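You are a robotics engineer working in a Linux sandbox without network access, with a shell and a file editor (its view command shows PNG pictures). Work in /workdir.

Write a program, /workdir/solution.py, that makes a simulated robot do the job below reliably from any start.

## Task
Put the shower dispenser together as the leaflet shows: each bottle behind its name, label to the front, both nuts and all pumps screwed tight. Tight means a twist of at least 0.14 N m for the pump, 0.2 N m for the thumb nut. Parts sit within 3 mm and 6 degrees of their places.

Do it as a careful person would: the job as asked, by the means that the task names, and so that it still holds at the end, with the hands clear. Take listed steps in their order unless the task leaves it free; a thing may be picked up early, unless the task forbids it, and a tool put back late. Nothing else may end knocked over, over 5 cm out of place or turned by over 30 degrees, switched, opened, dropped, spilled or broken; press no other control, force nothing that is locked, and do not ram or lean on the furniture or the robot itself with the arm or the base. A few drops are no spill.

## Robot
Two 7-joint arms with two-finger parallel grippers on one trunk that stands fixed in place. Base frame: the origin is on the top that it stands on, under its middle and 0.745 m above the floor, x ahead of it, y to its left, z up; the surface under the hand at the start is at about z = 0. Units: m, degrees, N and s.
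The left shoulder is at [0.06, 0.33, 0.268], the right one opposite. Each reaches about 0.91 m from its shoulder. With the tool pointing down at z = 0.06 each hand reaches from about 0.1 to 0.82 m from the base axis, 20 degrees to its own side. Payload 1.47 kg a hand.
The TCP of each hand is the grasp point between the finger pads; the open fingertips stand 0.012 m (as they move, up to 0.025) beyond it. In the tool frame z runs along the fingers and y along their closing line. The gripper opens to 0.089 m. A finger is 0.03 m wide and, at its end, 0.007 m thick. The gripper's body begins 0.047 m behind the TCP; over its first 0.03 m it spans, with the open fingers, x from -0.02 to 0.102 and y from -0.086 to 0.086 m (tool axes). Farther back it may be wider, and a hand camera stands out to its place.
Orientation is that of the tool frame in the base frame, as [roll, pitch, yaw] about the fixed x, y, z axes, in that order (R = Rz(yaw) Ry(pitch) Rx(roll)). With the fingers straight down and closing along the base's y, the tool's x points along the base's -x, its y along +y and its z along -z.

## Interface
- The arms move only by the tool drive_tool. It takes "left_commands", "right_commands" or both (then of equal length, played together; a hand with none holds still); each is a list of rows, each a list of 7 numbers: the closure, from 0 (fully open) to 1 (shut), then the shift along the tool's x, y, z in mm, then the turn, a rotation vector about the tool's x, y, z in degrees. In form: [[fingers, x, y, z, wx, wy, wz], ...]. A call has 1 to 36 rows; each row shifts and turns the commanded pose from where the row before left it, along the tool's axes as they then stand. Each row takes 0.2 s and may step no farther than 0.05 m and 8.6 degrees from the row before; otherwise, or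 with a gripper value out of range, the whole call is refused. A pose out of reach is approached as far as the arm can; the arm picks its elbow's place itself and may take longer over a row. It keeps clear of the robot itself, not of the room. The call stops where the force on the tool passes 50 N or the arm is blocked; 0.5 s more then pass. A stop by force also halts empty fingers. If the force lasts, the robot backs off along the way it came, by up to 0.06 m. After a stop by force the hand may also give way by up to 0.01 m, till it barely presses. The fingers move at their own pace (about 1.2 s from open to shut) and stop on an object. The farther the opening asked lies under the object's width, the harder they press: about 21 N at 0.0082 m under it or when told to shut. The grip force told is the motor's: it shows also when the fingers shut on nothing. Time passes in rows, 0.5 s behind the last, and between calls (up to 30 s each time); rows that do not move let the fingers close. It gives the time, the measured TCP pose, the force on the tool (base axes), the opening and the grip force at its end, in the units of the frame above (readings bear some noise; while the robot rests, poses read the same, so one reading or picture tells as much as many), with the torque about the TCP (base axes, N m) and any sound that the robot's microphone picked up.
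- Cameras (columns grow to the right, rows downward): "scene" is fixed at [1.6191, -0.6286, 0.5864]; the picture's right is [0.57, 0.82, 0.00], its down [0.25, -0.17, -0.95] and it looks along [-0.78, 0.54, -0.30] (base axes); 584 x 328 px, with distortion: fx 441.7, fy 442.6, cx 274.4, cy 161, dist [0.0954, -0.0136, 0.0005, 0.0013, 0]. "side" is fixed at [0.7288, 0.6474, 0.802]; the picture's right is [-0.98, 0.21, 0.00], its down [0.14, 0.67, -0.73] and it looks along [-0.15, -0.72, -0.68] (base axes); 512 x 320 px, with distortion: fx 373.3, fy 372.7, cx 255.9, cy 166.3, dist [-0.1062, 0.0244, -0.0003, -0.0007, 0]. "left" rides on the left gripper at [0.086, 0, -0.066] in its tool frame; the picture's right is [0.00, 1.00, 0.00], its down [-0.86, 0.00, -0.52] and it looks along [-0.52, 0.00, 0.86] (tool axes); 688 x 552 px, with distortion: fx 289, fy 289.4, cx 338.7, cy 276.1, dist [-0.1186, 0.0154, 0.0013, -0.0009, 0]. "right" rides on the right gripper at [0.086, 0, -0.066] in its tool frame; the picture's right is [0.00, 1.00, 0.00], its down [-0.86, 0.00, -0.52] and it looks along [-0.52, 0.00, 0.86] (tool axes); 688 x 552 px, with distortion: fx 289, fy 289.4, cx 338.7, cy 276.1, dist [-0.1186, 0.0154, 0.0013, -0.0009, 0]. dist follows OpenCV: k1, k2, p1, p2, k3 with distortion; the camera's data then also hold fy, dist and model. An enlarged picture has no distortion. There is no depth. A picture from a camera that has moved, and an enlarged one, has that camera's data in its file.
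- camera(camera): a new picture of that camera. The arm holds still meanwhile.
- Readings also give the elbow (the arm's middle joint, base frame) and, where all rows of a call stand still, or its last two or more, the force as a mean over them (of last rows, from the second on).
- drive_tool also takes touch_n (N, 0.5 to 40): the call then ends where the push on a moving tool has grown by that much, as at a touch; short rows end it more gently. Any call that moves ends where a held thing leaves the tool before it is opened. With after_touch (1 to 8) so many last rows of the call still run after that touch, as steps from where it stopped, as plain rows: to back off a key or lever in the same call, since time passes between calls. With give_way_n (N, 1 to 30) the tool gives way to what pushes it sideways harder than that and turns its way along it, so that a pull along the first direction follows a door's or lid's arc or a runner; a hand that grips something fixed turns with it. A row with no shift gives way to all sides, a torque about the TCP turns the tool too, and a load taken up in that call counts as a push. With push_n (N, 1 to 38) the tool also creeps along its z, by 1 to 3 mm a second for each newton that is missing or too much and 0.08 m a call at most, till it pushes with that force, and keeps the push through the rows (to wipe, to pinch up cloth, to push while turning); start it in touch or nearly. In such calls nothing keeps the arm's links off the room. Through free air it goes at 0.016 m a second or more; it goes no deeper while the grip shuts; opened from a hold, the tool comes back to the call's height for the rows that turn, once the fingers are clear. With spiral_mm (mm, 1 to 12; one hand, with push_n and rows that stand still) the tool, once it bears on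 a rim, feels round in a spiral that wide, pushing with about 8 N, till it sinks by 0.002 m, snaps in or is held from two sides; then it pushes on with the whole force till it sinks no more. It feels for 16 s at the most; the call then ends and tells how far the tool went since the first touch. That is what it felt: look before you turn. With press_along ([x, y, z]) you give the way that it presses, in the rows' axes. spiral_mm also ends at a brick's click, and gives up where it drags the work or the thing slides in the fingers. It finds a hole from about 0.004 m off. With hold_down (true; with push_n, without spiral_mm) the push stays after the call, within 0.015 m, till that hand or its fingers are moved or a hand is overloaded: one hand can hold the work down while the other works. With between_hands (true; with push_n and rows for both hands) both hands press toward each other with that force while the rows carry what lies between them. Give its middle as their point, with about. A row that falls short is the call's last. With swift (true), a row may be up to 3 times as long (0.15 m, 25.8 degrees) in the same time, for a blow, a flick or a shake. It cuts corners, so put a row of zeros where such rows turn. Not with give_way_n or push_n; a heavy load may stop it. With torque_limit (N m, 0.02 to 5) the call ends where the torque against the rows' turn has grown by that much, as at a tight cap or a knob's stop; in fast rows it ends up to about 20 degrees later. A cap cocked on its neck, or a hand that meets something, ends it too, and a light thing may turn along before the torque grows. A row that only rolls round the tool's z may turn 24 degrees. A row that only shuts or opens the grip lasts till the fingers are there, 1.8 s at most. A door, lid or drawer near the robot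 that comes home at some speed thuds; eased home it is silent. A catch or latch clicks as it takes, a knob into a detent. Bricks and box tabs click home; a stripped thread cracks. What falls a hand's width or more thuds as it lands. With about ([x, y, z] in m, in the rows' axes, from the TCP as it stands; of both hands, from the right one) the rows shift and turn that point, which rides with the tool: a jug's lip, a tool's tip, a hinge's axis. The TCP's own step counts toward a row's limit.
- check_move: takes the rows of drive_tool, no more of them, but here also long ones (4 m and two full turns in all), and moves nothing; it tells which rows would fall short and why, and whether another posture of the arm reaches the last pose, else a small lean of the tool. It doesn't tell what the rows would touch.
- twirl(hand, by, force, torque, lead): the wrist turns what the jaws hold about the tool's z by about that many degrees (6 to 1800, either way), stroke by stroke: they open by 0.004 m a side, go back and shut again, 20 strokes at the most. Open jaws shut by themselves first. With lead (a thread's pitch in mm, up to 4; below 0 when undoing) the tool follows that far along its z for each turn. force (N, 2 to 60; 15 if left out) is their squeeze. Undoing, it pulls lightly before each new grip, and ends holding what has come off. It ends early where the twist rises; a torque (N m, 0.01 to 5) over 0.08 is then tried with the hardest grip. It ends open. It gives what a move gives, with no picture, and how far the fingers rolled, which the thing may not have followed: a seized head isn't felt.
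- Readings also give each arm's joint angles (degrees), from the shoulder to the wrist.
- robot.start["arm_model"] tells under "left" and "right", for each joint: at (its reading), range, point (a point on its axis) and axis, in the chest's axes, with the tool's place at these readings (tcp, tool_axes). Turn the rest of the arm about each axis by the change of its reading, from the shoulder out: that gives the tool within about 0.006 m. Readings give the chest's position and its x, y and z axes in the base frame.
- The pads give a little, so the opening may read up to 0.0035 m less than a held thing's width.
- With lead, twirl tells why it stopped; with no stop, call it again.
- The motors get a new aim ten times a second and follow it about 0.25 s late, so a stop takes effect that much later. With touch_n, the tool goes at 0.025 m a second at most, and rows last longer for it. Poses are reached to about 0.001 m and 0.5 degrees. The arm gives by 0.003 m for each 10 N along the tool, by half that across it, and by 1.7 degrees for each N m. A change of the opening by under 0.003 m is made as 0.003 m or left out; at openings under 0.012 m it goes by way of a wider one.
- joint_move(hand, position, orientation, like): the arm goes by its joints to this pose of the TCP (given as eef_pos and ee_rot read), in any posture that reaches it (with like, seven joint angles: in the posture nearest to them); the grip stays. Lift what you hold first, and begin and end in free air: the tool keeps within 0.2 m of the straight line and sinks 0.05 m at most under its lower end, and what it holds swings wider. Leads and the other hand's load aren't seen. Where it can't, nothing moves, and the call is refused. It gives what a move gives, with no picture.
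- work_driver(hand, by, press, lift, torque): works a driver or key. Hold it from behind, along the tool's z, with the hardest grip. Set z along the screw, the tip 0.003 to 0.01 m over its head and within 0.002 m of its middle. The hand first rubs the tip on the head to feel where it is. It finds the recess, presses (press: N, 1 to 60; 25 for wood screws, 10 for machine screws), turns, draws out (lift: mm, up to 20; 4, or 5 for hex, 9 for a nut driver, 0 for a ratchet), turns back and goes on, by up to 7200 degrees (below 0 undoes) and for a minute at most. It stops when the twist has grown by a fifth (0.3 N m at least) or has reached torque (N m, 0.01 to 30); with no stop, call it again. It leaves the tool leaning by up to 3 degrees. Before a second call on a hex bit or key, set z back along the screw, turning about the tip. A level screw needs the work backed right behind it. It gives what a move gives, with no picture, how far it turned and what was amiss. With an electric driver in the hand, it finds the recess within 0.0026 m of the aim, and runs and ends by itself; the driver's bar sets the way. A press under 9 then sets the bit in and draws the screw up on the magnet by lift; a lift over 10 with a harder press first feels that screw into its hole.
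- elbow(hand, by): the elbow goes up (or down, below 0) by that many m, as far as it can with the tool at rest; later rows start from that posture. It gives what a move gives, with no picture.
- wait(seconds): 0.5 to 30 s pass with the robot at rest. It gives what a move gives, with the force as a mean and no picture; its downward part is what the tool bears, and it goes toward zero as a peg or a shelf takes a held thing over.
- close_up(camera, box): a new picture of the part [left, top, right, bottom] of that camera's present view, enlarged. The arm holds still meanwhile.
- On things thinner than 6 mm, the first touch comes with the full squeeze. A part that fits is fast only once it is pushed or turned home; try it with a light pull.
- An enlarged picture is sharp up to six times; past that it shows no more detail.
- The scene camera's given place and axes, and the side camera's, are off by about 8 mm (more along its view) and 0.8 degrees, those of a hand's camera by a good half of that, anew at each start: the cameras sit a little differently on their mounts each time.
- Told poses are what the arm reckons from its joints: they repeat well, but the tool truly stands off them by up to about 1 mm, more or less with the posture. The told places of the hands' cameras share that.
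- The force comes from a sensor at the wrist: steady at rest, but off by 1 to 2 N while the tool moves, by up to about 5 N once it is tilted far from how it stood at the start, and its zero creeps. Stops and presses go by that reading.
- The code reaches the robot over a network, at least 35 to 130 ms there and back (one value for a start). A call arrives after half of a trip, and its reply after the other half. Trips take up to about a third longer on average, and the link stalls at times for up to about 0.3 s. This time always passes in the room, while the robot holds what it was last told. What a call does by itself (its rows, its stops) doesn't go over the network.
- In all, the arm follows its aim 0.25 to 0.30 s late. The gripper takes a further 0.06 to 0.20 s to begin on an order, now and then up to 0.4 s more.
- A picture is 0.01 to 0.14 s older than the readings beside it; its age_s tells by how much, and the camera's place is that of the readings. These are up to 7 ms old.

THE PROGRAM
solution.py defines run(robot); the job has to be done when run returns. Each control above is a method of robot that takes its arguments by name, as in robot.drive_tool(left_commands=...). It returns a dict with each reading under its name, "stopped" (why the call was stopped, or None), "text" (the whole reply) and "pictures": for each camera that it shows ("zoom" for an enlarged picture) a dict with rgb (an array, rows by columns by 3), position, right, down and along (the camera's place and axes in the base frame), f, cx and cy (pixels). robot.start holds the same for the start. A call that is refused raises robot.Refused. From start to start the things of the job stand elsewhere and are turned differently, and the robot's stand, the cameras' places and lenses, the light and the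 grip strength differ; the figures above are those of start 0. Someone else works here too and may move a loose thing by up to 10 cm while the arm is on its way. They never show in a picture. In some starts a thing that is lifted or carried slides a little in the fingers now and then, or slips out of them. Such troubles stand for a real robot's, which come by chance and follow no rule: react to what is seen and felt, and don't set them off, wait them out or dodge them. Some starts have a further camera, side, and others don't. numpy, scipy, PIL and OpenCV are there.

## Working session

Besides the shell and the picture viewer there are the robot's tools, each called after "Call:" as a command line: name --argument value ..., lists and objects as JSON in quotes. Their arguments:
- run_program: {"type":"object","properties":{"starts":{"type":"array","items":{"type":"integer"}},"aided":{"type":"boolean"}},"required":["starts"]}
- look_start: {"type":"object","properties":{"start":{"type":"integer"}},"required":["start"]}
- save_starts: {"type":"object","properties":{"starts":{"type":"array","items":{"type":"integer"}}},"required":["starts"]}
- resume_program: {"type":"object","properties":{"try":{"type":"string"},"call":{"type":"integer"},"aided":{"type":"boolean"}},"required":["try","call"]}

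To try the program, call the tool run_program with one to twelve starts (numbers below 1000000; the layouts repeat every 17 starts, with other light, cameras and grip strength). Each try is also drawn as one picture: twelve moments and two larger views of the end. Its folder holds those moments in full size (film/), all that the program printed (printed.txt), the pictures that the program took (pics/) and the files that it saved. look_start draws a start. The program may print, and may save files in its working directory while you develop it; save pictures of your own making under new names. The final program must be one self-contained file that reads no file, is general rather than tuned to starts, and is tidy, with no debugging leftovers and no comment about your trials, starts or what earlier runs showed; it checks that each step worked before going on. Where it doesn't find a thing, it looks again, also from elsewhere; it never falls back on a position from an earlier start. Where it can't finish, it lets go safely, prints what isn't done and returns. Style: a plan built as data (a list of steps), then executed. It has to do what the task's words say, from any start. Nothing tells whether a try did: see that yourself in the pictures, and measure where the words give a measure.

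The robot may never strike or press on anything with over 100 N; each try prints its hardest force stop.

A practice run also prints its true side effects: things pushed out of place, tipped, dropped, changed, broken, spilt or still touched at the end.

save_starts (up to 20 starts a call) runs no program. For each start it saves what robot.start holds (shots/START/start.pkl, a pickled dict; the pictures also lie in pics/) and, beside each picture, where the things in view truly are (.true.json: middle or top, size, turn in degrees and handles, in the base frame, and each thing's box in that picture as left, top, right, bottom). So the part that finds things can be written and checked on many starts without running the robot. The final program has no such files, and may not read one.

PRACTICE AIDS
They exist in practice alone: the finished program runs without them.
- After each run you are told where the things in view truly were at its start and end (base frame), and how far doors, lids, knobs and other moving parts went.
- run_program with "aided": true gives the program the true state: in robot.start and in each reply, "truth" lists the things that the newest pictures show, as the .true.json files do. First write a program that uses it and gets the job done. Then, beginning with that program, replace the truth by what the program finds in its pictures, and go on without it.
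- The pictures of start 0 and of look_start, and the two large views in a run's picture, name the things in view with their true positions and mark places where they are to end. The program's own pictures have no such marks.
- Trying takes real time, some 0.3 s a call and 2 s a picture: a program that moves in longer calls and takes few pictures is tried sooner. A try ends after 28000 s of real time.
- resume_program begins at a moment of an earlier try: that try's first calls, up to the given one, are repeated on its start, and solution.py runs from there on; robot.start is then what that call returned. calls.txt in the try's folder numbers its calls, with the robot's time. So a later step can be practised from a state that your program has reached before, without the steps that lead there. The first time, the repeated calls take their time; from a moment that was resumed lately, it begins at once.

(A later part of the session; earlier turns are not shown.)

```bash
cd /workdir && ls && cat build.sh && wc -l src/*.py && diff -r src src_v14 | head -300
```

```text
__pycache__
ba0.py
build.sh
c004.npy
dd.py
dev_bar.py
dev_behind.py
dev_bottles.py
dev_drop.py
dev_exp1.py
dev_exp2.py
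dev_exp3.py
dev_exp4.py
dev_exp5.py
dev_exp6.py
dev_exp7.py
dev_late.py
dev_log.py
dev_nopump.py
dev_noscrew.py
dev_nozzle.py
dev_nuttest.py
dev_rack.py
dev_stage.py
dev_truth_bench.py
e10.py
e11.py
e12.py
e13.py
e14.py
e15.py
e16.py
e17.py
e18.py
e19.py
e2.py
e20.py
e200.py
e201.py
e202.py
e203.py
e204.py
e21.py
e22.py
e23.py
e24.py
e25.py
e26.py
e27.py
e28.py
e3.py
e5.py
e6.py
e7.py
e8.py
e9.py
ed1.py
falls.py
final_v13.py
final_v14.py
fk.py
lg.sh
lib0.py
lib1.py
m1.py
m2.py
m3.py
mock.py
mont.py
off.py
pics
runs
shots
solution.py
src
src_v1
src_v10
src_v11
src_v12
src_v13
src_v14
src_v2
src_v3
src_v4
src_v5
src_v6
src_v7
src_v8
src_v9
st1.py
start0
t1.py
t10.py
t100.py
t101.py
t102.py
t103.py
t104.py
t105.py
t106.py
t107.py
t108.py
t109.py
t11.py
t110.py
t12.py
t120.py
t121.py
t122.py
t123.py
t124.py
t125.py
t126.py
t13.py
t14.py
t15.py
t16.py
t17.py
t18.py
t19.py
t2.py
t20.py
t21.py
t22.py
t23.py
t24.py
t25.py
t26.py
t3.py
t30.py
t31.py
t32.py
t33.py
t34.py
t35.py
t36.py
t37.py
t38.py
t39.py
t4.py
t40.py
t41.py
t42.py
t43.py
t44.py
t45.py
t46.py
t5.py
t50.py
t51.py
t52.py
t53.py
t54.py
t55.py
t6.py
t60.py
t61.py
t62.py
t63.py
t64.py
t65.py
t66.py
t67.py
t68.py
t69.py
t7.py
t70.py
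t71.py
t72.py
t73.py
t74.py
t75.py
t76.py
t77.py
t78.py
t79.py
t8.py
t80.py
t81.py
t82.py
t83.py
t84.py
t85.py
t86.py
t87.py
t88.py
t9.py
t90.py
t91.py
t92.py
t93.py
t94.py
t95.py
t96.py
t97.py
t98.py
t99.py
truth_tab.py
v
vh.py
#!/bin/bash
cd /workdir; cat src/[a-g]_*.py "$@" > solution.py; python3 -c "import ast;ast.parse(open('solution.py').read())"; python3 -m pyflakes solution.py 2>/dev/null; wc -l solution.py
   140 src/a_base.py
   212 src/b_arm.py
    94 src/c_space.py
   378 src/d_sight.py
   416 src/e_bench.py
   544 src/f_hands.py
   344 src/g_job.py
  2128 total
diff -r src/a_base.py src_v14/a_base.py
43,46c43
<         return self.sunk(self.travel)
< 
<     def sunk(self, turn):
<         return self.pitch * np.clip(turn, 0, self.travel) / 360
---
>         return self.pitch * self.travel / 360
diff -r src/c_space.py src_v14/c_space.py
92d91
< @cache
diff -r src/e_bench.py src_v14/e_bench.py
87,92d86
< def laid_flat(frame):
<     """The nearest attitude in which a bottle lies on one of its faces."""
<     spin = 90 * round(bearing(frame[2] * (-1, 1, 0, 0)) / 90)
<     return upright((0, 0, 0), bearing(frame[:3, 2])) @ pose(turn=(0, 90, 0)) @ pose(turn=(0, 0, spin))
< 
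< 
98c92
< def turn_to_nozzle(pump, views, within=180):
---
> def turn_to_nozzle(pump, views):
100c94
<     spins, shown = poses(np.zeros(3), np.outer(range(-within, within, 5), UP)), 0
---
>     spins, shown = poses(np.zeros(3), yaws(5)), 0
406c400
<         """Poses that have room for the part in much the attitude in which it rests now."""
---
>         """Poses that have room for the part in the attitude in which it rests now."""
410d403
<         attitude = laid_flat(part.frame) if part.kind == "bottle" and fallen(part) else part.frame
412c405
<             frame = spot @ pose(turn=(0, 0, turn)) @ resting(part.kind, attitude)
---
>             frame = spot @ pose(turn=(0, 0, turn)) @ resting(part.kind, part.frame)
diff -r src/f_hands.py src_v14/f_hands.py
26a27,32
> 
> # Further places by which a lying part can be shifted, each with the width there.
> SPARE_GRIPS = {
>     "bottle": [((0, 0, z), 2 * BOTTLE_HALF) for z in (0.025, 0.055, 0.085)],
>     "pump": [((0, 0, z), TUBE_RADIUS + BARREL_RADIUS) for z in np.arange(-0.08, -0.015, 0.01)],
> }
63c69
<         yield from {"bottle": body_holds, "bar": bar_holds, "nut": pinches, "pump": tube_holds}[kind](part)
---
>         yield from {"nut": pinches, "bar": bar_holds}.get(kind, spare_holds)(part)
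66,86c72,82
< def body_holds(bottle):
<     """Holds for shifting a bottle by two opposite faces, such that it stays clear of the palm."""
<     width, faces = 2 * BOTTLE_HALF, ring(1, 0, 4) @ bottle.frame[:3, :3].T
<     for face, z, lean in product(faces[np.abs(faces[:, 2]) < 0.72], (0.02, 0.055, 0.085), range(-35, 36, 5)):
<         roll = -np.degrees(np.arcsin(face[2]))
<         tool = tool_pose(apply(bottle.frame, (0, 0, z)), bearing(face) + 90, (roll, 0, 0)) @ pose(turn=(0, lean, 0))
<         hold = inverse(bottle.frame) @ backed(tool, fingertip_reach(width) - 0.006)
<         body = apply(inverse(hold), outline("bottle"))
<         if body[np.abs(body[:, 0]) < 0.03, 2].min() > -0.035:
<             yield 1 + 15 * abs(z - HEARTS["bottle"][2]) + abs(roll) / 30 + abs(lean) / 40, hold, width
< 
< 
< def tube_holds(pump):
<     """Holds for shifting a lying pump by its tube, such that the pads miss its collar."""
<     into, lengthwise, width = inverse(pump.frame), pump.frame[:3, 2], TUBE_RADIUS + BARREL_RADIUS
<     heights = np.arange(-0.08, -0.015, 0.01) if abs(lengthwise[2]) < 0.65 else ()
<     for z, turn, lean, roll in product(heights, (0, 180), range(-35, 36, 5), (0, 8, -8, 16, -16)):
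<         hold = into @ tool_pose(apply(pump.frame, (0, 0, z)), bearing(lengthwise) + turn, (roll, lean, 0))
<         if np.abs(apply(inverse(hold), ring(COLLAR_RADIUS, 0))[:, 0]).min() >= 0.019:
<             awkward = 1 + 15 * abs(z - HEARTS["pump"][2]) + abs(roll) / 12 + abs(lean) / 40
<             yield awkward, backed(hold, fingertip_reach(width) - 0.006), width
---
> def spare_holds(part):
>     """Holds that are good only for shifting a lying bottle or pump out of a tight place."""
>     kind, into, lengthwise = part.kind, inverse(part.frame), part.frame[:3, 2]
>     if abs(lengthwise[2]) < (0.65 if kind == "pump" else 0.4):
>         rolls = (0,) if kind == "bottle" else (0, 8, -8, 16, -16)
>         for (point, width), turn, lean, roll in product(SPARE_GRIPS[kind], (0, 180), range(-35, 36, 5), rolls):
>             tool = tool_pose(apply(part.frame, point), bearing(lengthwise) + turn, (roll, lean, 0))
>             if kind == "pump" and np.abs(apply(inverse(into @ tool), ring(COLLAR_RADIUS, 0))[:, 0]).min() < 0.019:
>                 continue
>             awkward = 1 + 15 * norm(np.subtract(point, HEARTS[kind])) + abs(roll) / 12 + abs(lean) / 40
>             yield awkward, into @ backed(tool, fingertip_reach(width) - 0.006), width
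diff -r src/g_job.py src_v14/g_job.py
180,182c180,181
<         """Screw a nut or a pump tight. A nozzle ends a fixed turn from where its thread was started,
<         so a pump that misses the front is undone and started that much farther round."""
<         bench, part = self.bench, self.bench.parts[name]
---
>         """Turn a nut or a pump down its thread, stroke by stroke, and tighten it."""
>         part = self.bench.parts[name]
184c183
<         arm = self.hands.nearest(part.frame[:3, 3])
---
>         thread, arm = THREADS[part.kind], self.hands.nearest(part.frame[:3, 3])
186c185
<         if bench.recheck(part, [arm.look()], (0.002, 0.002, 0.0003, 0, 0, 3 * (part.kind == "pump"))) < 0.4:
---
>         if self.bench.recheck(part, [arm.look()], (0.002, 0.002, 0.0003, 0, 0, 3 * (part.kind == "pump"))) < 0.4:
190,203c189
<         self.screw_down(arm, part)
<         for _ in range(2 if part.kind == "pump" else 0):
<             miss = self.look_at_nozzle(arm, part)
<             if abs(miss) < 5:
<                 break
<             self.undo(arm, part, 360)
<             self.look_at_nozzle(arm, part)
<             self.undo(arm, part, part.screwed + -miss % 360)
<             self.screw_down(arm, part)
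<         bench.fitted.add(part)
< 
<     def screw_down(self, arm, part):
<         """Turn a part down its thread, stroke by stroke, and tighten it."""
<         thread, snug = THREADS[part.kind], False
---
>         snug = False
214,215c200,202
<             raise Setback(f"{part.name} does not come tight")
<         self.leave(arm, part)
---
>             raise Setback(f"{name} does not come tight")
>         arm.grip(HANDLES[part.kind].width + 0.012)
>         arm.move(raised(arm.aim, 0.06))
217,235c204
< 
<     def undo(self, arm, part, turn):
<         while turn > 0:
<             stroke = min(turn, self.grip_for_stroke(arm, part, way=-1))
<             count = int(stroke // 12) + 1
<             self.twist(arm, part, [-stroke / count] * count)
<             turn -= stroke
<         self.leave(arm, part)
< 
<     def look_at_nozzle(self, arm, pump):
<         """See from behind how far a pump has truly turned in the fingers; gives its nozzle's turn from the front."""
<         spot, reckoned = arm.aim[:3, 3], heading(pump.frame)
<         behind = np.clip(wrap(reckoned + 180 - arm.azimuth(spot)), -STROKE / 2, STROKE / 2)
<         arm.move(tool_pose(spot, arm.azimuth(spot) + behind), brisk=True)
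<         view = arm.look()
<         turn_to_nozzle(pump, [view], within=45)
<         self.bench.recheck(pump, [view], (0.001, 0.001, 0.0003, 0, 0, 8))
<         pump.screwed += wrap(reckoned - heading(pump.frame))
<         return wrap(heading(pump.frame) - heading(self.bench.holder.frame))
---
>         self.bench.fitted.add(part)
242,248c211,213
<     def leave(self, arm, part):
<         arm.grip(HANDLES[part.kind].width + 0.012)
<         arm.move(raised(arm.aim, 0.06))
< 
<     def stroke_start(self, arm, part, way=1):
<         """The grip on a threaded part that has the wrist far back and spares a nozzle, and the turn left from it."""
<         azimuth, back = arm.azimuth(part.frame[:3, 3]), STROKE / 2
---
>     def stroke_start(self, arm, part):
>         """The grip on a threaded part that has the wrist far back and spares a nozzle, and its yaw."""
>         yaw = arm.azimuth(part.frame[:3, 3]) + STROKE / 2
250,251c215,216
<             back = min(back, back + 30 - (back + 15 - way * (heading(part.frame) - azimuth)) % 180)
<         return upright(part.frame[:3, 3], 0) @ hold_of(part.kind, azimuth + way * back), back + STROKE / 2
---
>             yaw = min(yaw, heading(part.frame) + 15 + 180 * np.floor((yaw + 15 - heading(part.frame)) / 180))
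>         return upright(part.frame[:3, 3], 0) @ hold_of(part.kind, yaw), yaw
253,255c218,220
<     def grip_for_stroke(self, arm, part, way=1):
<         """Take a fresh grip on a threaded part; gives the turn, on or (way -1) off, that the wrist has room for."""
<         width, (tool, room) = HANDLES[part.kind].width, self.stroke_start(arm, part, way)
---
>     def grip_for_stroke(self, arm, part):
>         """Take a fresh grip on a threaded part; gives the turn that the wrist then has room for."""
>         width, (tool, yaw) = HANDLES[part.kind].width, self.stroke_start(arm, part)
269c234
<         return room
---
>         return yaw - arm.azimuth(part.frame[:3, 3]) + STROKE / 2
272c237
<         """Turn the gripped part clockwise in these steps along its thread; tells whether the twist stopped that."""
---
>         """Turn the gripped part clockwise, following its thread down; tells whether the twist stopped that."""
274c239,240
<         sinking = np.diff(thread.sunk(part.screwed + np.cumsum([0, *steps])))
---
>         left = max(0, thread.travel - part.screwed)
>         sinking = np.diff(np.minimum(np.cumsum([0, *steps]), left)) / 360 * thread.pitch
277,278c243,244
<         rise = thread.sunk(part.screwed) - thread.sunk(part.screwed + turn)
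<         part.frame, part.screwed = part.frame @ upright(UP * rise, -turn), max(0.0, part.screwed + turn)
---
>         part.frame = part.frame @ pose((0, 0, -min(turn, left) / 360 * thread.pitch), (0, 0, -turn))
>         part.screwed += turn
```

```bash
cd /workdir && cat src/g_job.py
```

```text
# ---------------------------------------------------------------- the job

STROKE = 270


class Job:
    def __init__(self, robot):
        self.link = Link(robot)
        self.bench = Bench()
        self.hands = Hands(self.link, self.bench)
        self.views = [View(robot.start["pictures"][arm.name], arm) for arm in self.hands.arms
                      if arm.name in robot.start["pictures"]]
        self.overviews = cycle([(0.45, 0.0), (0.45, -0.25), (0.45, 0.25)])

    def find_holder(self):
        """Find the holder, and let both cameras learn their true places from it."""
        bench = self.bench
        views, self.views = self.views or self.hands.look_around(next(self.overviews)), []
        for view in views:
            view.lens.board = Lens().board * np.percentile(view.rgb[view.clear > 0], 65) / 125
            view.renew()
        rough, views = bench.spot_holder(views), []
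        if rough is None:
            raise Setback("the holder is not in sight")
        for arm in self.hands.arms:
            arm.lens.frame, arm.offset.frame = np.eye(4), np.eye(4)
            views += self.hands.look_around(rough[:3, 3] + (0, 0.07 * arm.side, 0), arm, back=0.02, stagger=0.06)
        bench.holder.frame = bench.spot_holder(views)
        if bench.holder.frame is None or norm((bench.holder.frame - rough)[:3, 3]) > 0.04:
            raise Setback("the holder is not where it seemed to be")
        if not bench.calibrate(views):
            raise Setback("the holder and its name plates are not seen clearly")
        bench.note_fixtures(views)
        self.views = views

    def find_parts(self):
        bench = self.bench
        for part in bench.parts.values():
            part.frame = None
        for names, side in ((PUMPS, 1), (BOTTLES, -1)):
            group = [bench.parts[name] for name in names]
            hints = [part.frame for part in group if bench.find(part, self.views)]
            spots = [hint[:3, 3] for hint in hints]
            views = self.hands.look_around(np.mean(spots or [apply(bench.holder.frame, (0, 0.25 * side, 0))], axis=0))
            self.views += views
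            bench.align(self.views)
            for part in group:
                part.frame = None
            for part in group:
                bench.find(part, views, hints)
        for part in bench.parts.values():
            if part.frame is None and not bench.find(part, self.views):
                self.search(part)
            elif part.kind == "bottle":
                self.find_label(part, self.views)
        bench.settle(self.views)

    def find_label(self, bottle, views):
        """Look at the faces of a standing bottle, the likeliest first, until it is clear which one bears the label."""
        lead, faces = self.bench.turn_to_label(bottle, views)
        for face in faces:
            if lead < 0.1:
                views = views + self.hands.look_at_front(face, (0.11, 0, 0.27), (0, 20, 35))
                lead, _ = self.bench.turn_to_label(bottle, views)
        if lead < 0.02:
            self.bench.lose(bottle)
            raise Setback(f"the label of the {bottle.name} is not to be found")

    def search(self, part):
        """Look for a part round where it was last, then over the whole board; returns the wide views that show it."""
        bench, hands = self.bench, self.hands
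        if part.frame is not None:
            bench.lose(part)
        hints, looks = [], [(hands.look_around, apply(bench.holder.frame, (0.05, y, 0))) for y in (0, -0.25, 0.25)]
        if part.kind == "nut" and bench.rack.frame is not None:
            looks.insert(0, (hands.look_under, bench.rack.frame[:3, 3]))
        if part.last_seen is not None:
            hints = [part.last_seen, bench.goal(part)]
            looks.insert(0, (hands.look_around, part.last_seen[:3, 3]))
        for look, centre in looks:
            views = look(centre)
            if not bench.find(part, views, hints, any_rest=True):
                continue
            zoom = ZOOMS[part.kind]
            if zoom > 1 or norm((heart(part) - centre)[:2]) > 0.06:
                closer = (hands.look_under(heart(part), zoom) if bench.under_rack(part)
                          else hands.look_around(heart(part), back=0.1, zoom=zoom))
                telling = showing(closer if len(closer) > 1 else closer + views, part)
                if not bench.find(part, telling, [part.frame], any_rest=True, sure=0.95):
                    continue
                views += closer if zoom == 1 else []
            if part.kind == "bottle" and not fallen(part):
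                self.find_label(part, views)
            return views
        raise Setback(f"the {part.name} is not to be found")

    def push_out(self, nut):
        """Borrow the nearest pump, and push a nut that no finger reaches out from under the rack with its tube."""
        bench, hands = self.bench, self.hands
        pump = min((bench.parts[name] for name in PUMPS), key=lambda pump: norm(pump.home[:3, 3] - heart(nut)))
        if pump.frame is None:
            self.search(pump)
        grasp = hands.best_grasp(pump, bench.pushing_places(pump, nut))
        if not grasp:
            raise Setback(f"no hand can bring a tube under the rack to {nut.name}")
        hands.take(grasp)
        hands.push_with_tube()
        hands.set_aside(pump.home)
        self.search(pump)

    def grasp_for_goal(self, part):
        """A grasp that takes the part to its goal. One that is hemmed in or has fallen is first shifted or stood up."""
        bench, hands = self.bench, self.hands
        for _ in range(7):
            grasp = hands.best_grasp(part, bench.next_places(part))
            awkward = not grasp or (grasp.cost > EASY and (fallen(part) or len(hands.failed_picks) > 1))
            shift = awkward and hands.shifting_grasp(part, grasp.cost - 2 if grasp else np.inf)
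            if grasp and not shift and not fallen(part):
                return grasp
            grasp = shift or grasp
            if grasp:
                hands.take(grasp)
                hands.set_aside(grasp.goal)
            else:
                hands.leeway = min(hands.leeway + 0.003, 0.006)
                if not bench.under_rack(part):
                    break
                self.push_out(part)
            self.search(part)
        bench.lose(part)
        raise Setback(f"no hand can get the {part.name} to its place")

    def fit_part(self, name):
        """Bring a part to its place: a bottle into its pocket, the bar, a nut or a pump onto its thread."""
        bench, hands, part = self.bench, self.hands, self.bench.parts[name]
        if bench.holder_in_doubt:
            bench.regain_holder(hands.look_around(bench.holder.frame[:3, 3]))
        if part.frame is None:
            for other in bench.disturbed(part, self.search(part)):
                self.search(other)
        if not bench.in_place(part):
            grasp, part.screwed = self.grasp_for_goal(part), 0.0
            hands.take(grasp)
            hands.carry()
            self.seat(grasp)
            hands.release()
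            self.check(part, grasp.arm, bench.in_place)
        bench.fitted.add(part)

    def seat(self, grasp):
        """Line the load up with its place, by sight, and set it down there."""
        bench, hands, part = self.bench, self.hands, grasp.part
        turn = pose(turn=(0, 0, heading(inverse(bench.goal(part)) @ grasp.goal)))
        for _ in range(3):
            bench.follow_holder([hands.look_at_load()])
            grasp.goal = bench.goal(part) @ turn
            if part.kind == "pump":
                if grasp.height > TUBE_LENGTH:
                    hands.thread_tube(0.04)
                bench.follow_neck(part, hands.look_at_load())
                grasp.goal = bench.goal(part)
            if hands.lower():
                return
            grasp.arm.move(raised(grasp.arm.aim, 0.025), speed=0.08)
        raise Setback(f"the {part.name} does not go down on its seat")

    def check(self, part, arm, as_it_should):
        """Look at a part from just above it and, if that leaves a doubt, from all sides."""
        bench, view = self.bench, arm.look()
        bench.follow_holder([view])
        spread = (0.003, 0.003, 0.002, 0, 0, 0 if part.kind == "nut" else 3)
        if bench.recheck(part, [view], spread) < 0.5 or not as_it_should(part):
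            self.search(part)
        if not as_it_should(part):
            raise Setback(f"the {part.name} does not sit as it should")

    def screw(self, name):
        """Screw a nut or a pump tight. A nozzle ends a fixed turn from where its thread was started,
        so a pump that misses the front is undone and started that much farther round."""
        bench, part = self.bench, self.bench.parts[name]
        self.fit_part(name)
        arm = self.hands.nearest(part.frame[:3, 3])
        self.hover(arm, part)
        if bench.recheck(part, [arm.look()], (0.002, 0.002, 0.0003, 0, 0, 3 * (part.kind == "pump"))) < 0.4:
            self.search(part)
            self.fit_part(name)
            self.hover(arm, part)
        self.screw_down(arm, part)
        for _ in range(2 if part.kind == "pump" else 0):
            miss = self.look_at_nozzle(arm, part)
            if abs(miss) < 5:
                break
            self.undo(arm, part, 360)
            self.look_at_nozzle(arm, part)
            self.undo(arm, part, part.screwed + -miss % 360)
            self.screw_down(arm, part)
        bench.fitted.add(part)

    def screw_down(self, arm, part):
        """Turn a part down its thread, stroke by stroke, and tighten it."""
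        thread, snug = THREADS[part.kind], False
        while part.screwed < thread.travel + 400:
            room = self.grip_for_stroke(arm, part)
            if not snug:
                fast = int(np.clip(thread.travel - 60 - part.screwed, 0, room) // 18)
                snug = self.twist(arm, part, [18] * fast + [4] * int((room - 18 * fast) // 4), torque_limit=0.12)
            elif self.tighten(arm, part):
                break
            else:
                snug = False
        else:
            raise Setback(f"{part.name} does not come tight")
        self.leave(arm, part)
        self.check(part, arm, self.bench.screwed_down)

    def undo(self, arm, part, turn):
        while turn > 0:
            stroke = min(turn, self.grip_for_stroke(arm, part, way=-1))
            count = int(stroke // 12) + 1
            self.twist(arm, part, [-stroke / count] * count)
            turn -= stroke
        self.leave(arm, part)

    def look_at_nozzle(self, arm, pump):
        """See from behind how far a pump has truly turned in the fingers; gives its nozzle's turn from the front."""
        spot, reckoned = arm.aim[:3, 3], heading(pump.frame)
        behind = np.clip(wrap(reckoned + 180 - arm.azimuth(spot)), -STROKE / 2, STROKE / 2)
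        arm.move(tool_pose(spot, arm.azimuth(spot) + behind), brisk=True)
        view = arm.look()
        turn_to_nozzle(pump, [view], within=45)
        self.bench.recheck(pump, [view], (0.001, 0.001, 0.0003, 0, 0, 8))
        pump.screwed += wrap(reckoned - heading(pump.frame))
        return wrap(heading(pump.frame) - heading(self.bench.holder.frame))

    def hover(self, arm, part):
        self.hands.use(arm)
        arm.set_opening(HANDLES[part.kind].width + 0.012)
        self.hands.travel(arm, raised(self.stroke_start(arm, part)[0], 0.055))

    def leave(self, arm, part):
        arm.grip(HANDLES[part.kind].width + 0.012)
        arm.move(raised(arm.aim, 0.06))

    def stroke_start(self, arm, part, way=1):
        """The grip on a threaded part that has the wrist far back and spares a nozzle, and the turn left from it."""
        azimuth, back = arm.azimuth(part.frame[:3, 3]), STROKE / 2
        if part.kind == "pump":
            back = min(back, back + 30 - (back + 15 - way * (heading(part.frame) - azimuth)) % 180)
        return upright(part.frame[:3, 3], 0) @ hold_of(part.kind, azimuth + way * back), back + STROKE / 2

    def grip_for_stroke(self, arm, part, way=1):
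        """Take a fresh grip on a threaded part; gives the turn, on or (way -1) off, that the wrist has room for."""
        width, (tool, room) = HANDLES[part.kind].width, self.stroke_start(arm, part, way)
        hovering = arm.position[2] - tool[2, 3] > 0.02
        if not hovering:
            arm.grip(width + 0.012)
        if part.kind == "nut" and not hovering:
            arm.move(tool, brisk=True)
        else:
            arm.move(raised(arm.aim, 0 if hovering else 0.042), raised(tool, 0.042), brisk=True)
            if arm.approach(tool, touch=5):
                raise Setback(f"the fingers met something beside {part.name}")
        arm.grip()
        if abs(arm.opening - width) > 0.005:
            self.bench.lose(part)
            raise Setback(f"the fingers did not close on {part.name}")
        return room

    def twist(self, arm, part, steps, **options):
        """Turn the gripped part clockwise in these steps along its thread; tells whether the twist stopped that."""
        thread, yaw = THREADS[part.kind], arm.yaw
        sinking = np.diff(thread.sunk(part.screwed + np.cumsum([0, *steps])))
        stopped = arm.drive([np.array([0, 0, down, 0, 0, step]) for down, step in zip(sinking, steps)], **options)
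        turn = yaw - arm.yaw
        rise = thread.sunk(part.screwed) - thread.sunk(part.screwed + turn)
        part.frame, part.screwed = part.frame @ upright(UP * rise, -turn), max(0.0, part.screwed + turn)
        return stopped is not None

    def tighten(self, arm, part):
        """Turn slowly until the full twist is felt, and tell whether it was. The wrist swings back a little
        where it stops, so it then pulls on; the fingers slip before that can do harm."""
        thread, idle = THREADS[part.kind], arm.read("moment")[2]
        if not self.twist(arm, part, [1.5] * 36, torque_limit=thread.twist):
            return False
        for pull in (thread.last_pull, 6, 6, 6):
            self.twist(arm, part, [3] * (pull // 3))
            if arm.read("moment")[2] - idle > thread.twist + 0.045:
                break
        return True

    def inspect(self):
        """Look the work over: the bottles from the front, where the bar does not hide them, the rest all round."""
        bench, hands, amiss = self.bench, self.hands, []
        around = hands.look_around(bench.holder.frame[:3, 3], back=0.04)
        front = hands.look_at_front(bench.holder.frame, (0.22, 0, 0.3), (0, 20, -20)) or around
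        bench.follow_holder(around)
        for part in bench.parts.values():
            match = bench.recheck(part, front if part.kind == "bottle" else around, (0.003, 0.003, 0.002, 0, 0, 3))
            if match < 0.35 or not (bench.screwed_down if part.kind in THREADS else bench.in_place)(part):
                amiss.append(part.name)
        if amiss:
            raise Setback("not seen in place: " + ", ".join(amiss))

    def clear_hands(self):
        for arm in self.hands.arms:
            self.hands.park(arm)


PLAN = [("find the holder", Job.find_holder), ("find the parts", Job.find_parts)]
PLAN += [(f"stand the {name} behind its name", Job.fit_part, name) for name in BOTTLES]
PLAN += [("lay the locking bar over the necks", Job.fit_part, "locking bar")]
PLAN += [step for name in NUTS + PUMPS
         for step in ((f"set {name} on its thread", Job.fit_part, name), (f"screw {name} tight", Job.screw, name))]
PLAN += [("look the work over", Job.inspect), ("clear the hands", Job.clear_hands)]
ATTEMPTS = 12

# A fit that has no edges or no views to go by ends in a ValueError.
TROUBLES = (Setback, ValueError)


def carry_out(job, title, action, *arguments):
    """Try a step until it works; tells whether it did."""
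    for _ in range(ATTEMPTS):
        try:
            action(job, *arguments)
            return True
        except TROUBLES as trouble:
            print(f"{title}: {trouble}")
        with suppress(*TROUBLES):
            job.hands.let_go()
    return False


def run(robot):
    job = Job(robot)
    for number, step in enumerate(PLAN):
        if not carry_out(job, *step):
            with suppress(*TROUBLES):
                job.clear_hands()
            print("Not done:", "; ".join(step[0] for step in PLAN[number:]))
            return
    print("The dispenser is put together.")
```

```bash
cd /workdir && cat src/a_base.py src/b_arm.py
```

```text
"""Assemble the shower dispenser: three bottles, the locking bar, two thumb nuts, three pumps.

Poses are 4x4 matrices in the base frame. A part's frame has its origin under the middle of its
foot, z up and x toward its front (name plates, label, nozzle). Lengths in m, angles in degrees.
"""
from contextlib import suppress
from dataclasses import dataclass, replace
from functools import cache
from itertools import cycle, islice, permutations, product

import cv2
import numpy as np
from scipy.spatial import ConvexHull
from scipy.spatial.transform import Rotation

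# ---------------------------------------------------------------- dimensions of the kit

BOARD_TOP = 0.009
BASE_HALF, BASE_TOP = (0.045, 0.140), 0.012
POCKET_YS, POCKET_HALF, POCKET_TOP = (-0.07, 0.0, 0.07), 0.031, 0.037
POST_YS, POST_RADIUS, POST_TOP, STUD_TOP = (-0.122, 0.122), 0.007, 0.117, 0.136
BOTTLE_HALF, BOTTLE_SHOULDER, BOTTLE_TOP = 0.025, 0.105, 0.131
NECK_RADIUS, MOUTH_RADIUS = 0.012, 0.0095
BAR_HALF, BAR_THICK, BAR_REST = (0.022, 0.137), 0.006, 0.012
NUT_RADIUS, NUT_HEIGHT = 0.0123, 0.016
COLLAR_RADIUS, COLLAR_HEIGHT, HEAD_RADIUS, PUMP_TOP = 0.016, 0.016, 0.0113, 0.040
NOZZLE_REACH, BARREL_RADIUS, TUBE_RADIUS, TUBE_LENGTH = 0.032, 0.0057, 0.003, 0.100
RACK_HALF, RACK_ENDS, RACK_SHELF, RACK_TOP = 0.021, (-0.118, 0.118), 0.036, 0.112
COLLAR_SEAT = 0.1192
LEAFLET_HALF, LEAFLET_HEIGHT, LEAFLET_LEAN = 0.21, 0.30, 30


@dataclass(frozen=True)
class Thread:
    """Its pitch, the turn from its start until it is tight, the twist to feel, and the last pull after that."""
    pitch: float
    travel: float
    twist: float
    last_pull: int

    @property
    def depth(self):
        return self.sunk(self.travel)

    def sunk(self, turn):
        return self.pitch * np.clip(turn, 0, self.travel) / 360


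THREADS = {"nut": Thread(0.001, 2160, 0.22, 75), "pump": Thread(0.003, 714, 0.17, 9)}

# ---------------------------------------------------------------- the robot

FULL_OPENING = 0.0888
SHOULDER = {"left": np.array([0.06, 0.33, 0.268]), "right": np.array([0.06, -0.33, 0.268])}
UPPER_ARM, FOREARM, WRIST_OFFSET, HAND_LENGTH = 0.298, 0.351, 0.076, 0.247
CAMERA = np.array([0.086, 0.0, -0.066])
WRIST_RANGE = 150
UP = np.array([0.0, 0.0, 1.0])
SIX_WAYS = np.vstack([np.eye(3), -np.eye(3)])
DOWN = np.diag([1.0, -1.0, -1.0, 1.0])


class Setback(Exception):
    """A step did not work out this time; it may be tried again."""


class Refusal(Setback):
    """The robot turned a call down, so nothing has moved."""


def wrap(angle):
    return (angle + 180) % 360 - 180


def norm(vector):
    return float(np.linalg.norm(vector))


def pose(position=(0, 0, 0), turn=(0, 0, 0)):
    """Pose from a position and a rotation vector."""
    out = np.eye(4)
    out[:3, :3] = cv2.Rodrigues(np.radians(np.array(turn, float)))[0]
    out[:3, 3] = position
    return out


def upright(position, yaw):
    return pose(position, (0, 0, yaw))


def raised(frame, height):
    return pose(UP * height) @ frame


def inverse(frame):
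    return np.linalg.inv(frame)


def apply(frame, points):
    return np.asarray(points, float) @ frame[:3, :3].T + frame[:3, 3]


def turn_of(frame):
    return Rotation.from_matrix(frame[:3, :3]).as_rotvec(degrees=True)


def heading(frame):
    """Turn about the vertical that is left when the tilt is taken out."""
    return float(np.degrees(np.arctan2(frame[1, 0] - frame[0, 1], frame[0, 0] + frame[1, 1])))


def bearing(vector):
    return float(np.degrees(np.arctan2(vector[1], vector[0])))


def tilt(frame):
    return float(np.degrees(np.arccos(np.clip(frame[2, 2], -1, 1))))


def tool_pose(position, yaw, lean=(0, 0, 0)):
    """Fingers down, the camera toward yaw, then leant about the tool's own axes."""
    return upright(position, yaw) @ DOWN @ pose(turn=lean)


def tool_yaw(tool):
    return heading(tool @ DOWN)


def tool_lean(tool):
    return turn_of(inverse(tool_pose((0, 0, 0), tool_yaw(tool))) @ tool)


def leant(tool):
    return tilt(tool @ DOWN)


def fingertip_reach(opening):
    """How far the fingertips stand beyond the TCP; the linkage swings on an arc."""
    return -0.0308 + np.sqrt(0.055 ** 2 - ((opening - 0.018) / 2) ** 2)


# ---------------------------------------------------------------- moving

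class Link:
    """The connection to the robot, with its latest readings."""

    def __init__(self, robot):
        self.robot = robot
        self.state = dict(robot.start)

    def act(self, control, **arguments):
        try:
            reply = getattr(self.robot, control)(**arguments)
        except self.robot.Refused as refusal:
            raise Refusal(f"{control} was refused: {refusal}") from None
        self.state.update(reply)
        return reply


class Offset:
    """How far a tool truly stands from where its arm reckons it to be."""

    def __init__(self):
        self.frame = np.eye(4)


class Arm:
    def __init__(self, link, name):
        self.link, self.name = link, name
        self.side = 1 if name == "left" else -1
        self.closure = 0.0
        self.offset, self.lens = Offset(), Lens()
        self.aim = self.tool

    def read(self, key):
        return np.array(self.link.state[f"{self.name}_{key}"], float)

    @property
    def tool(self):
        turn = Rotation.from_euler("xyz", self.read("ee_rot"), degrees=True)
        return pose(self.position, turn.as_rotvec(degrees=True))

    @property
    def position(self):
        return apply(self.offset.frame, self.read("eef_pos"))

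    @property
    def opening(self):
        return float(self.read("opening"))

    def azimuth(self, position):
        """The tool's yaw at which the last joint is in the middle of its range."""
        return bearing(position - SHOULDER[self.name])

    def wrist_turn(self, tool):
        return wrap(tool_yaw(tool) - self.azimuth(tool[:3, 3]))

    @property
    def yaw(self):
        """The aimed yaw, counted on past a half turn as the last joint counts it."""
        rough = self.azimuth(self.position) + self.side * self.read("joint angles")[6]
        return rough + wrap(tool_yaw(self.aim) - rough)

    def wrist(self, tool):
        """The way from the shoulder to the middle of the wrist."""
        axis = tool[:3, 2]
        flange = tool[:3, 3] - HAND_LENGTH * axis - SHOULDER[self.name]
        outward = flange * (1, 1, 0) - (flange[:2] @ axis[:2]) * axis
        return flange - WRIST_OFFSET * outward / norm(outward)

    def spare_reach(self, tool):
        wrist = self.wrist(tool)
        return min(UPPER_ARM + FOREARM - 0.009 - norm(wrist), norm(wrist[:2]) - 0.10 + min(wrist[2], 0))

    def elbow(self, tool):
        """The way from the shoulder to the elbow when that is as high as it goes."""
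        wrist = self.wrist(tool)
        way = wrist / norm(wrist)
        above = (UP - way[2] * way) / np.sqrt(1 - way[2] ** 2)
        out = (UPPER_ARM ** 2 - FOREARM ** 2 + norm(wrist) ** 2) / (2 * norm(wrist))
        return out * way + np.sqrt(max(0, UPPER_ARM ** 2 - out ** 2)) * above

    def upper_arm_axis(self, tool):
        return SHOULDER[self.name] + np.outer((0.45, 0.6, 0.8), self.elbow(tool))

    def forearm_points(self, tool):
        """The outline of the elbow and the forearm."""
        girth = np.linspace(0.085, 0.055, 8)[:, None, None] * SIX_WAYS
        axis = SHOULDER[self.name] + np.linspace(self.elbow(tool), self.wrist(tool), 8)
        return (axis[:, None] + girth).reshape(-1, 3)

    def reaches(self, tool):
        return self.spare_reach(tool) > 0 and abs(self.wrist_turn(tool)) <= WRIST_RANGE

    def run(self, control, **arguments):
        """Call a control that leaves the aim where the tool is."""
        reply = self.link.act(control, **arguments)
        self.aim = self.tool
        return reply

    def drive(self, rows, **options):
        """Play rows of [shift in m, turn]; returns why they were stopped, or None."""
        for first in range(0, len(rows), 36):
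            part = np.array(rows[first:first + 36], float)
            commands = [[self.closure, *(row[:3] * 1000).tolist(), *row[3:].tolist()] for row in part]
            aim = self.aim
            stopped = self.run("drive_tool", **{f"{self.name}_commands": commands}, **options)["stopped"]
            if stopped:
                return stopped
            for row in part:
                aim = aim @ pose(row[:3], row[3:])
            # The readings scatter about the aim, so they correct it only in part.
            slip = inverse(self.aim) @ aim
            if norm(slip[:3, 3]) < 0.002 and norm(turn_of(slip)) < 1:
                self.aim = self.aim @ pose(0.7 * slip[:3, 3], 0.7 * turn_of(slip))
        return None

    def detour(self, first, last):
        """A waypoint that keeps a wide swing from passing close to the shoulder."""
        ends = [tool[:2, 3] - SHOULDER[self.name][:2] for tool in (first, last)]
        middle = (ends[0] + ends[1]) / 2
        radius = min(map(norm, ends))
        if norm(middle) > min(radius, 0.33) - 0.01:
            return []
        spot = np.r_[SHOULDER[self.name][:2] + middle * radius / norm(middle), first[2, 3]]
        turn = (self.wrist_turn(first) + self.wrist_turn(last)) / 2
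        return [tool_pose(spot, self.azimuth(spot) + turn, (tool_lean(first) + tool_lean(last)) / 2)]

    def within_reach(self, tool):
        """The pose, drawn in toward the shoulder as far as the arm needs."""
        inward = upright((0, 0, 0), self.azimuth(tool[:3, 3]))[:3, 0] * -0.01
        for _ in range(15):
            if self.spare_reach(tool) > 0.003 or norm(tool[:2, 3] - SHOULDER[self.name][:2]) < 0.4:
                break
            tool = pose(inward) @ tool
        return tool

    def sweep(self, targets, start, speed=0.1, spin=60, yaw=None):
        """Poses a row apart along straight legs; the wrist takes the way round that its range allows."""
        poses, here, yaw_here = [], start, self.yaw
        for target in targets:
            yaw_there = self.azimuth(target[:3, 3]) + self.wrist_turn(target) if yaw is None else yaw
            if abs(wrap(yaw_there - yaw_here)) < 20 and abs(self.wrist_turn(target)) > WRIST_RANGE:
                yaw_there = yaw_here + wrap(yaw_there - yaw_here)
            before = np.r_[here[:3, 3], yaw_here, tool_lean(here)]
            change = np.r_[target[:3, 3], yaw_there, tool_lean(target)] - before
            angle = abs(change[3]) + norm(change[4:])
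            count = int(np.ceil(max(norm(change[:3]) / speed, angle / spin) / 0.2 - 1e-4))
            weights = np.r_[0.5, np.ones(count - 1), 0.5] if count > 1 else np.ones(count)
            for share in np.cumsum(weights) / weights.sum():
                values = before + share * change
                poses.append(tool_pose(values[:3], values[3], values[4:]))
            here, yaw_here = target, yaw_there
        return poses

    def rows_through(self, targets, speed, spin, yaw=None):
        poses = [self.aim, *self.sweep(targets, self.aim, speed, spin, yaw)]
        steps = [inverse(here) @ there for here, there in zip(poses, poses[1:])]
        return [np.r_[step[:3, 3], turn_of(step)] for step in steps]

    def move(self, *targets, speed=0.2, yaw=None, brisk=False):
        """Move through free air and make sure of arriving."""
        rows = self.rows_through(targets, speed, 90 if brisk else 42, yaw)
        stopped = self.drive(rows + [np.zeros(6)] * (2 if brisk else 1), **({"swift": True} if brisk else {}))
        if not stopped and not self.stands_at(targets[-1]):
            stopped = self.drive([np.zeros(6)] * 2) or norm(self.read("contact_force")) > 8 and "it met something"
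        if not stopped and not self.stands_at(targets[-1]):
            stopped = self.drive(self.rows_through(targets[-1:], 0.05, 20, yaw) + [np.zeros(6)] * 2)
        if stopped or not self.stands_at(targets[-1]):
            raise Setback(f"the {self.name} hand did not arrive ({stopped or 'out of reach'})")

    def stands_at(self, target):
        miss = inverse(target) @ self.tool
        return norm(miss[:3, 3]) < 0.003 and norm(turn_of(miss)) < 2

    def approach(self, target, touch, speed=0.025):
        """Move slowly until something is touched; tells whether it was."""
        return self.drive(self.rows_through([target], speed, 20), touch_n=touch) is not None

    def look(self, at=None, zoom=1):
        """A picture of the hand's camera, enlarged round a point if asked."""
        view = View(self.link.act("camera", camera=self.name)["pictures"][self.name], self)
        if zoom == 1:
            return view
        size = np.array(view.rgb.shape[1::-1])
        half = size / zoom / 2
        middle = np.clip(view.pixels(at), half, size - half)
        box = [int(edge) for edge in (*(middle - half), *(middle + half))]
        return View(self.link.act("close_up", camera=self.name, box=box)["pictures"]["zoom"], self)

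    def set_opening(self, opening):
        """Have the fingers go to this opening during the next move."""
        self.closure = float(np.clip(1 - opening / FULL_OPENING, 0, 1))

    def grip(self, opening=0.0):
        self.set_opening(opening)
        self.drive([np.zeros(6)])

    def swing(self, tool):
        """Go by the joints, into the posture that has the elbow up over the line from the shoulder to the wrist."""
        like = [-self.side * bearing(self.wrist(tool)), 10, 0, 90, 0, 80, self.side * self.wrist_turn(tool)]
        told = inverse(self.offset.frame) @ tool
        self.run("joint_move", hand=self.name, position=told[:3, 3].tolist(), like=[float(angle) for angle in like],
                 orientation=Rotation.from_matrix(tool[:3, :3]).as_euler("xyz", degrees=True).tolist())
        if leant(tool) > 25:
            with suppress(Setback):
                self.run("elbow", hand=self.name, by=0.2)

    @property
    def strayed(self):
        """Whether the elbow has swung aside or the wrist has flipped."""
        return bool((np.abs(self.read("joint angles")[[2, 4]]) > (25, 90)).any())
```

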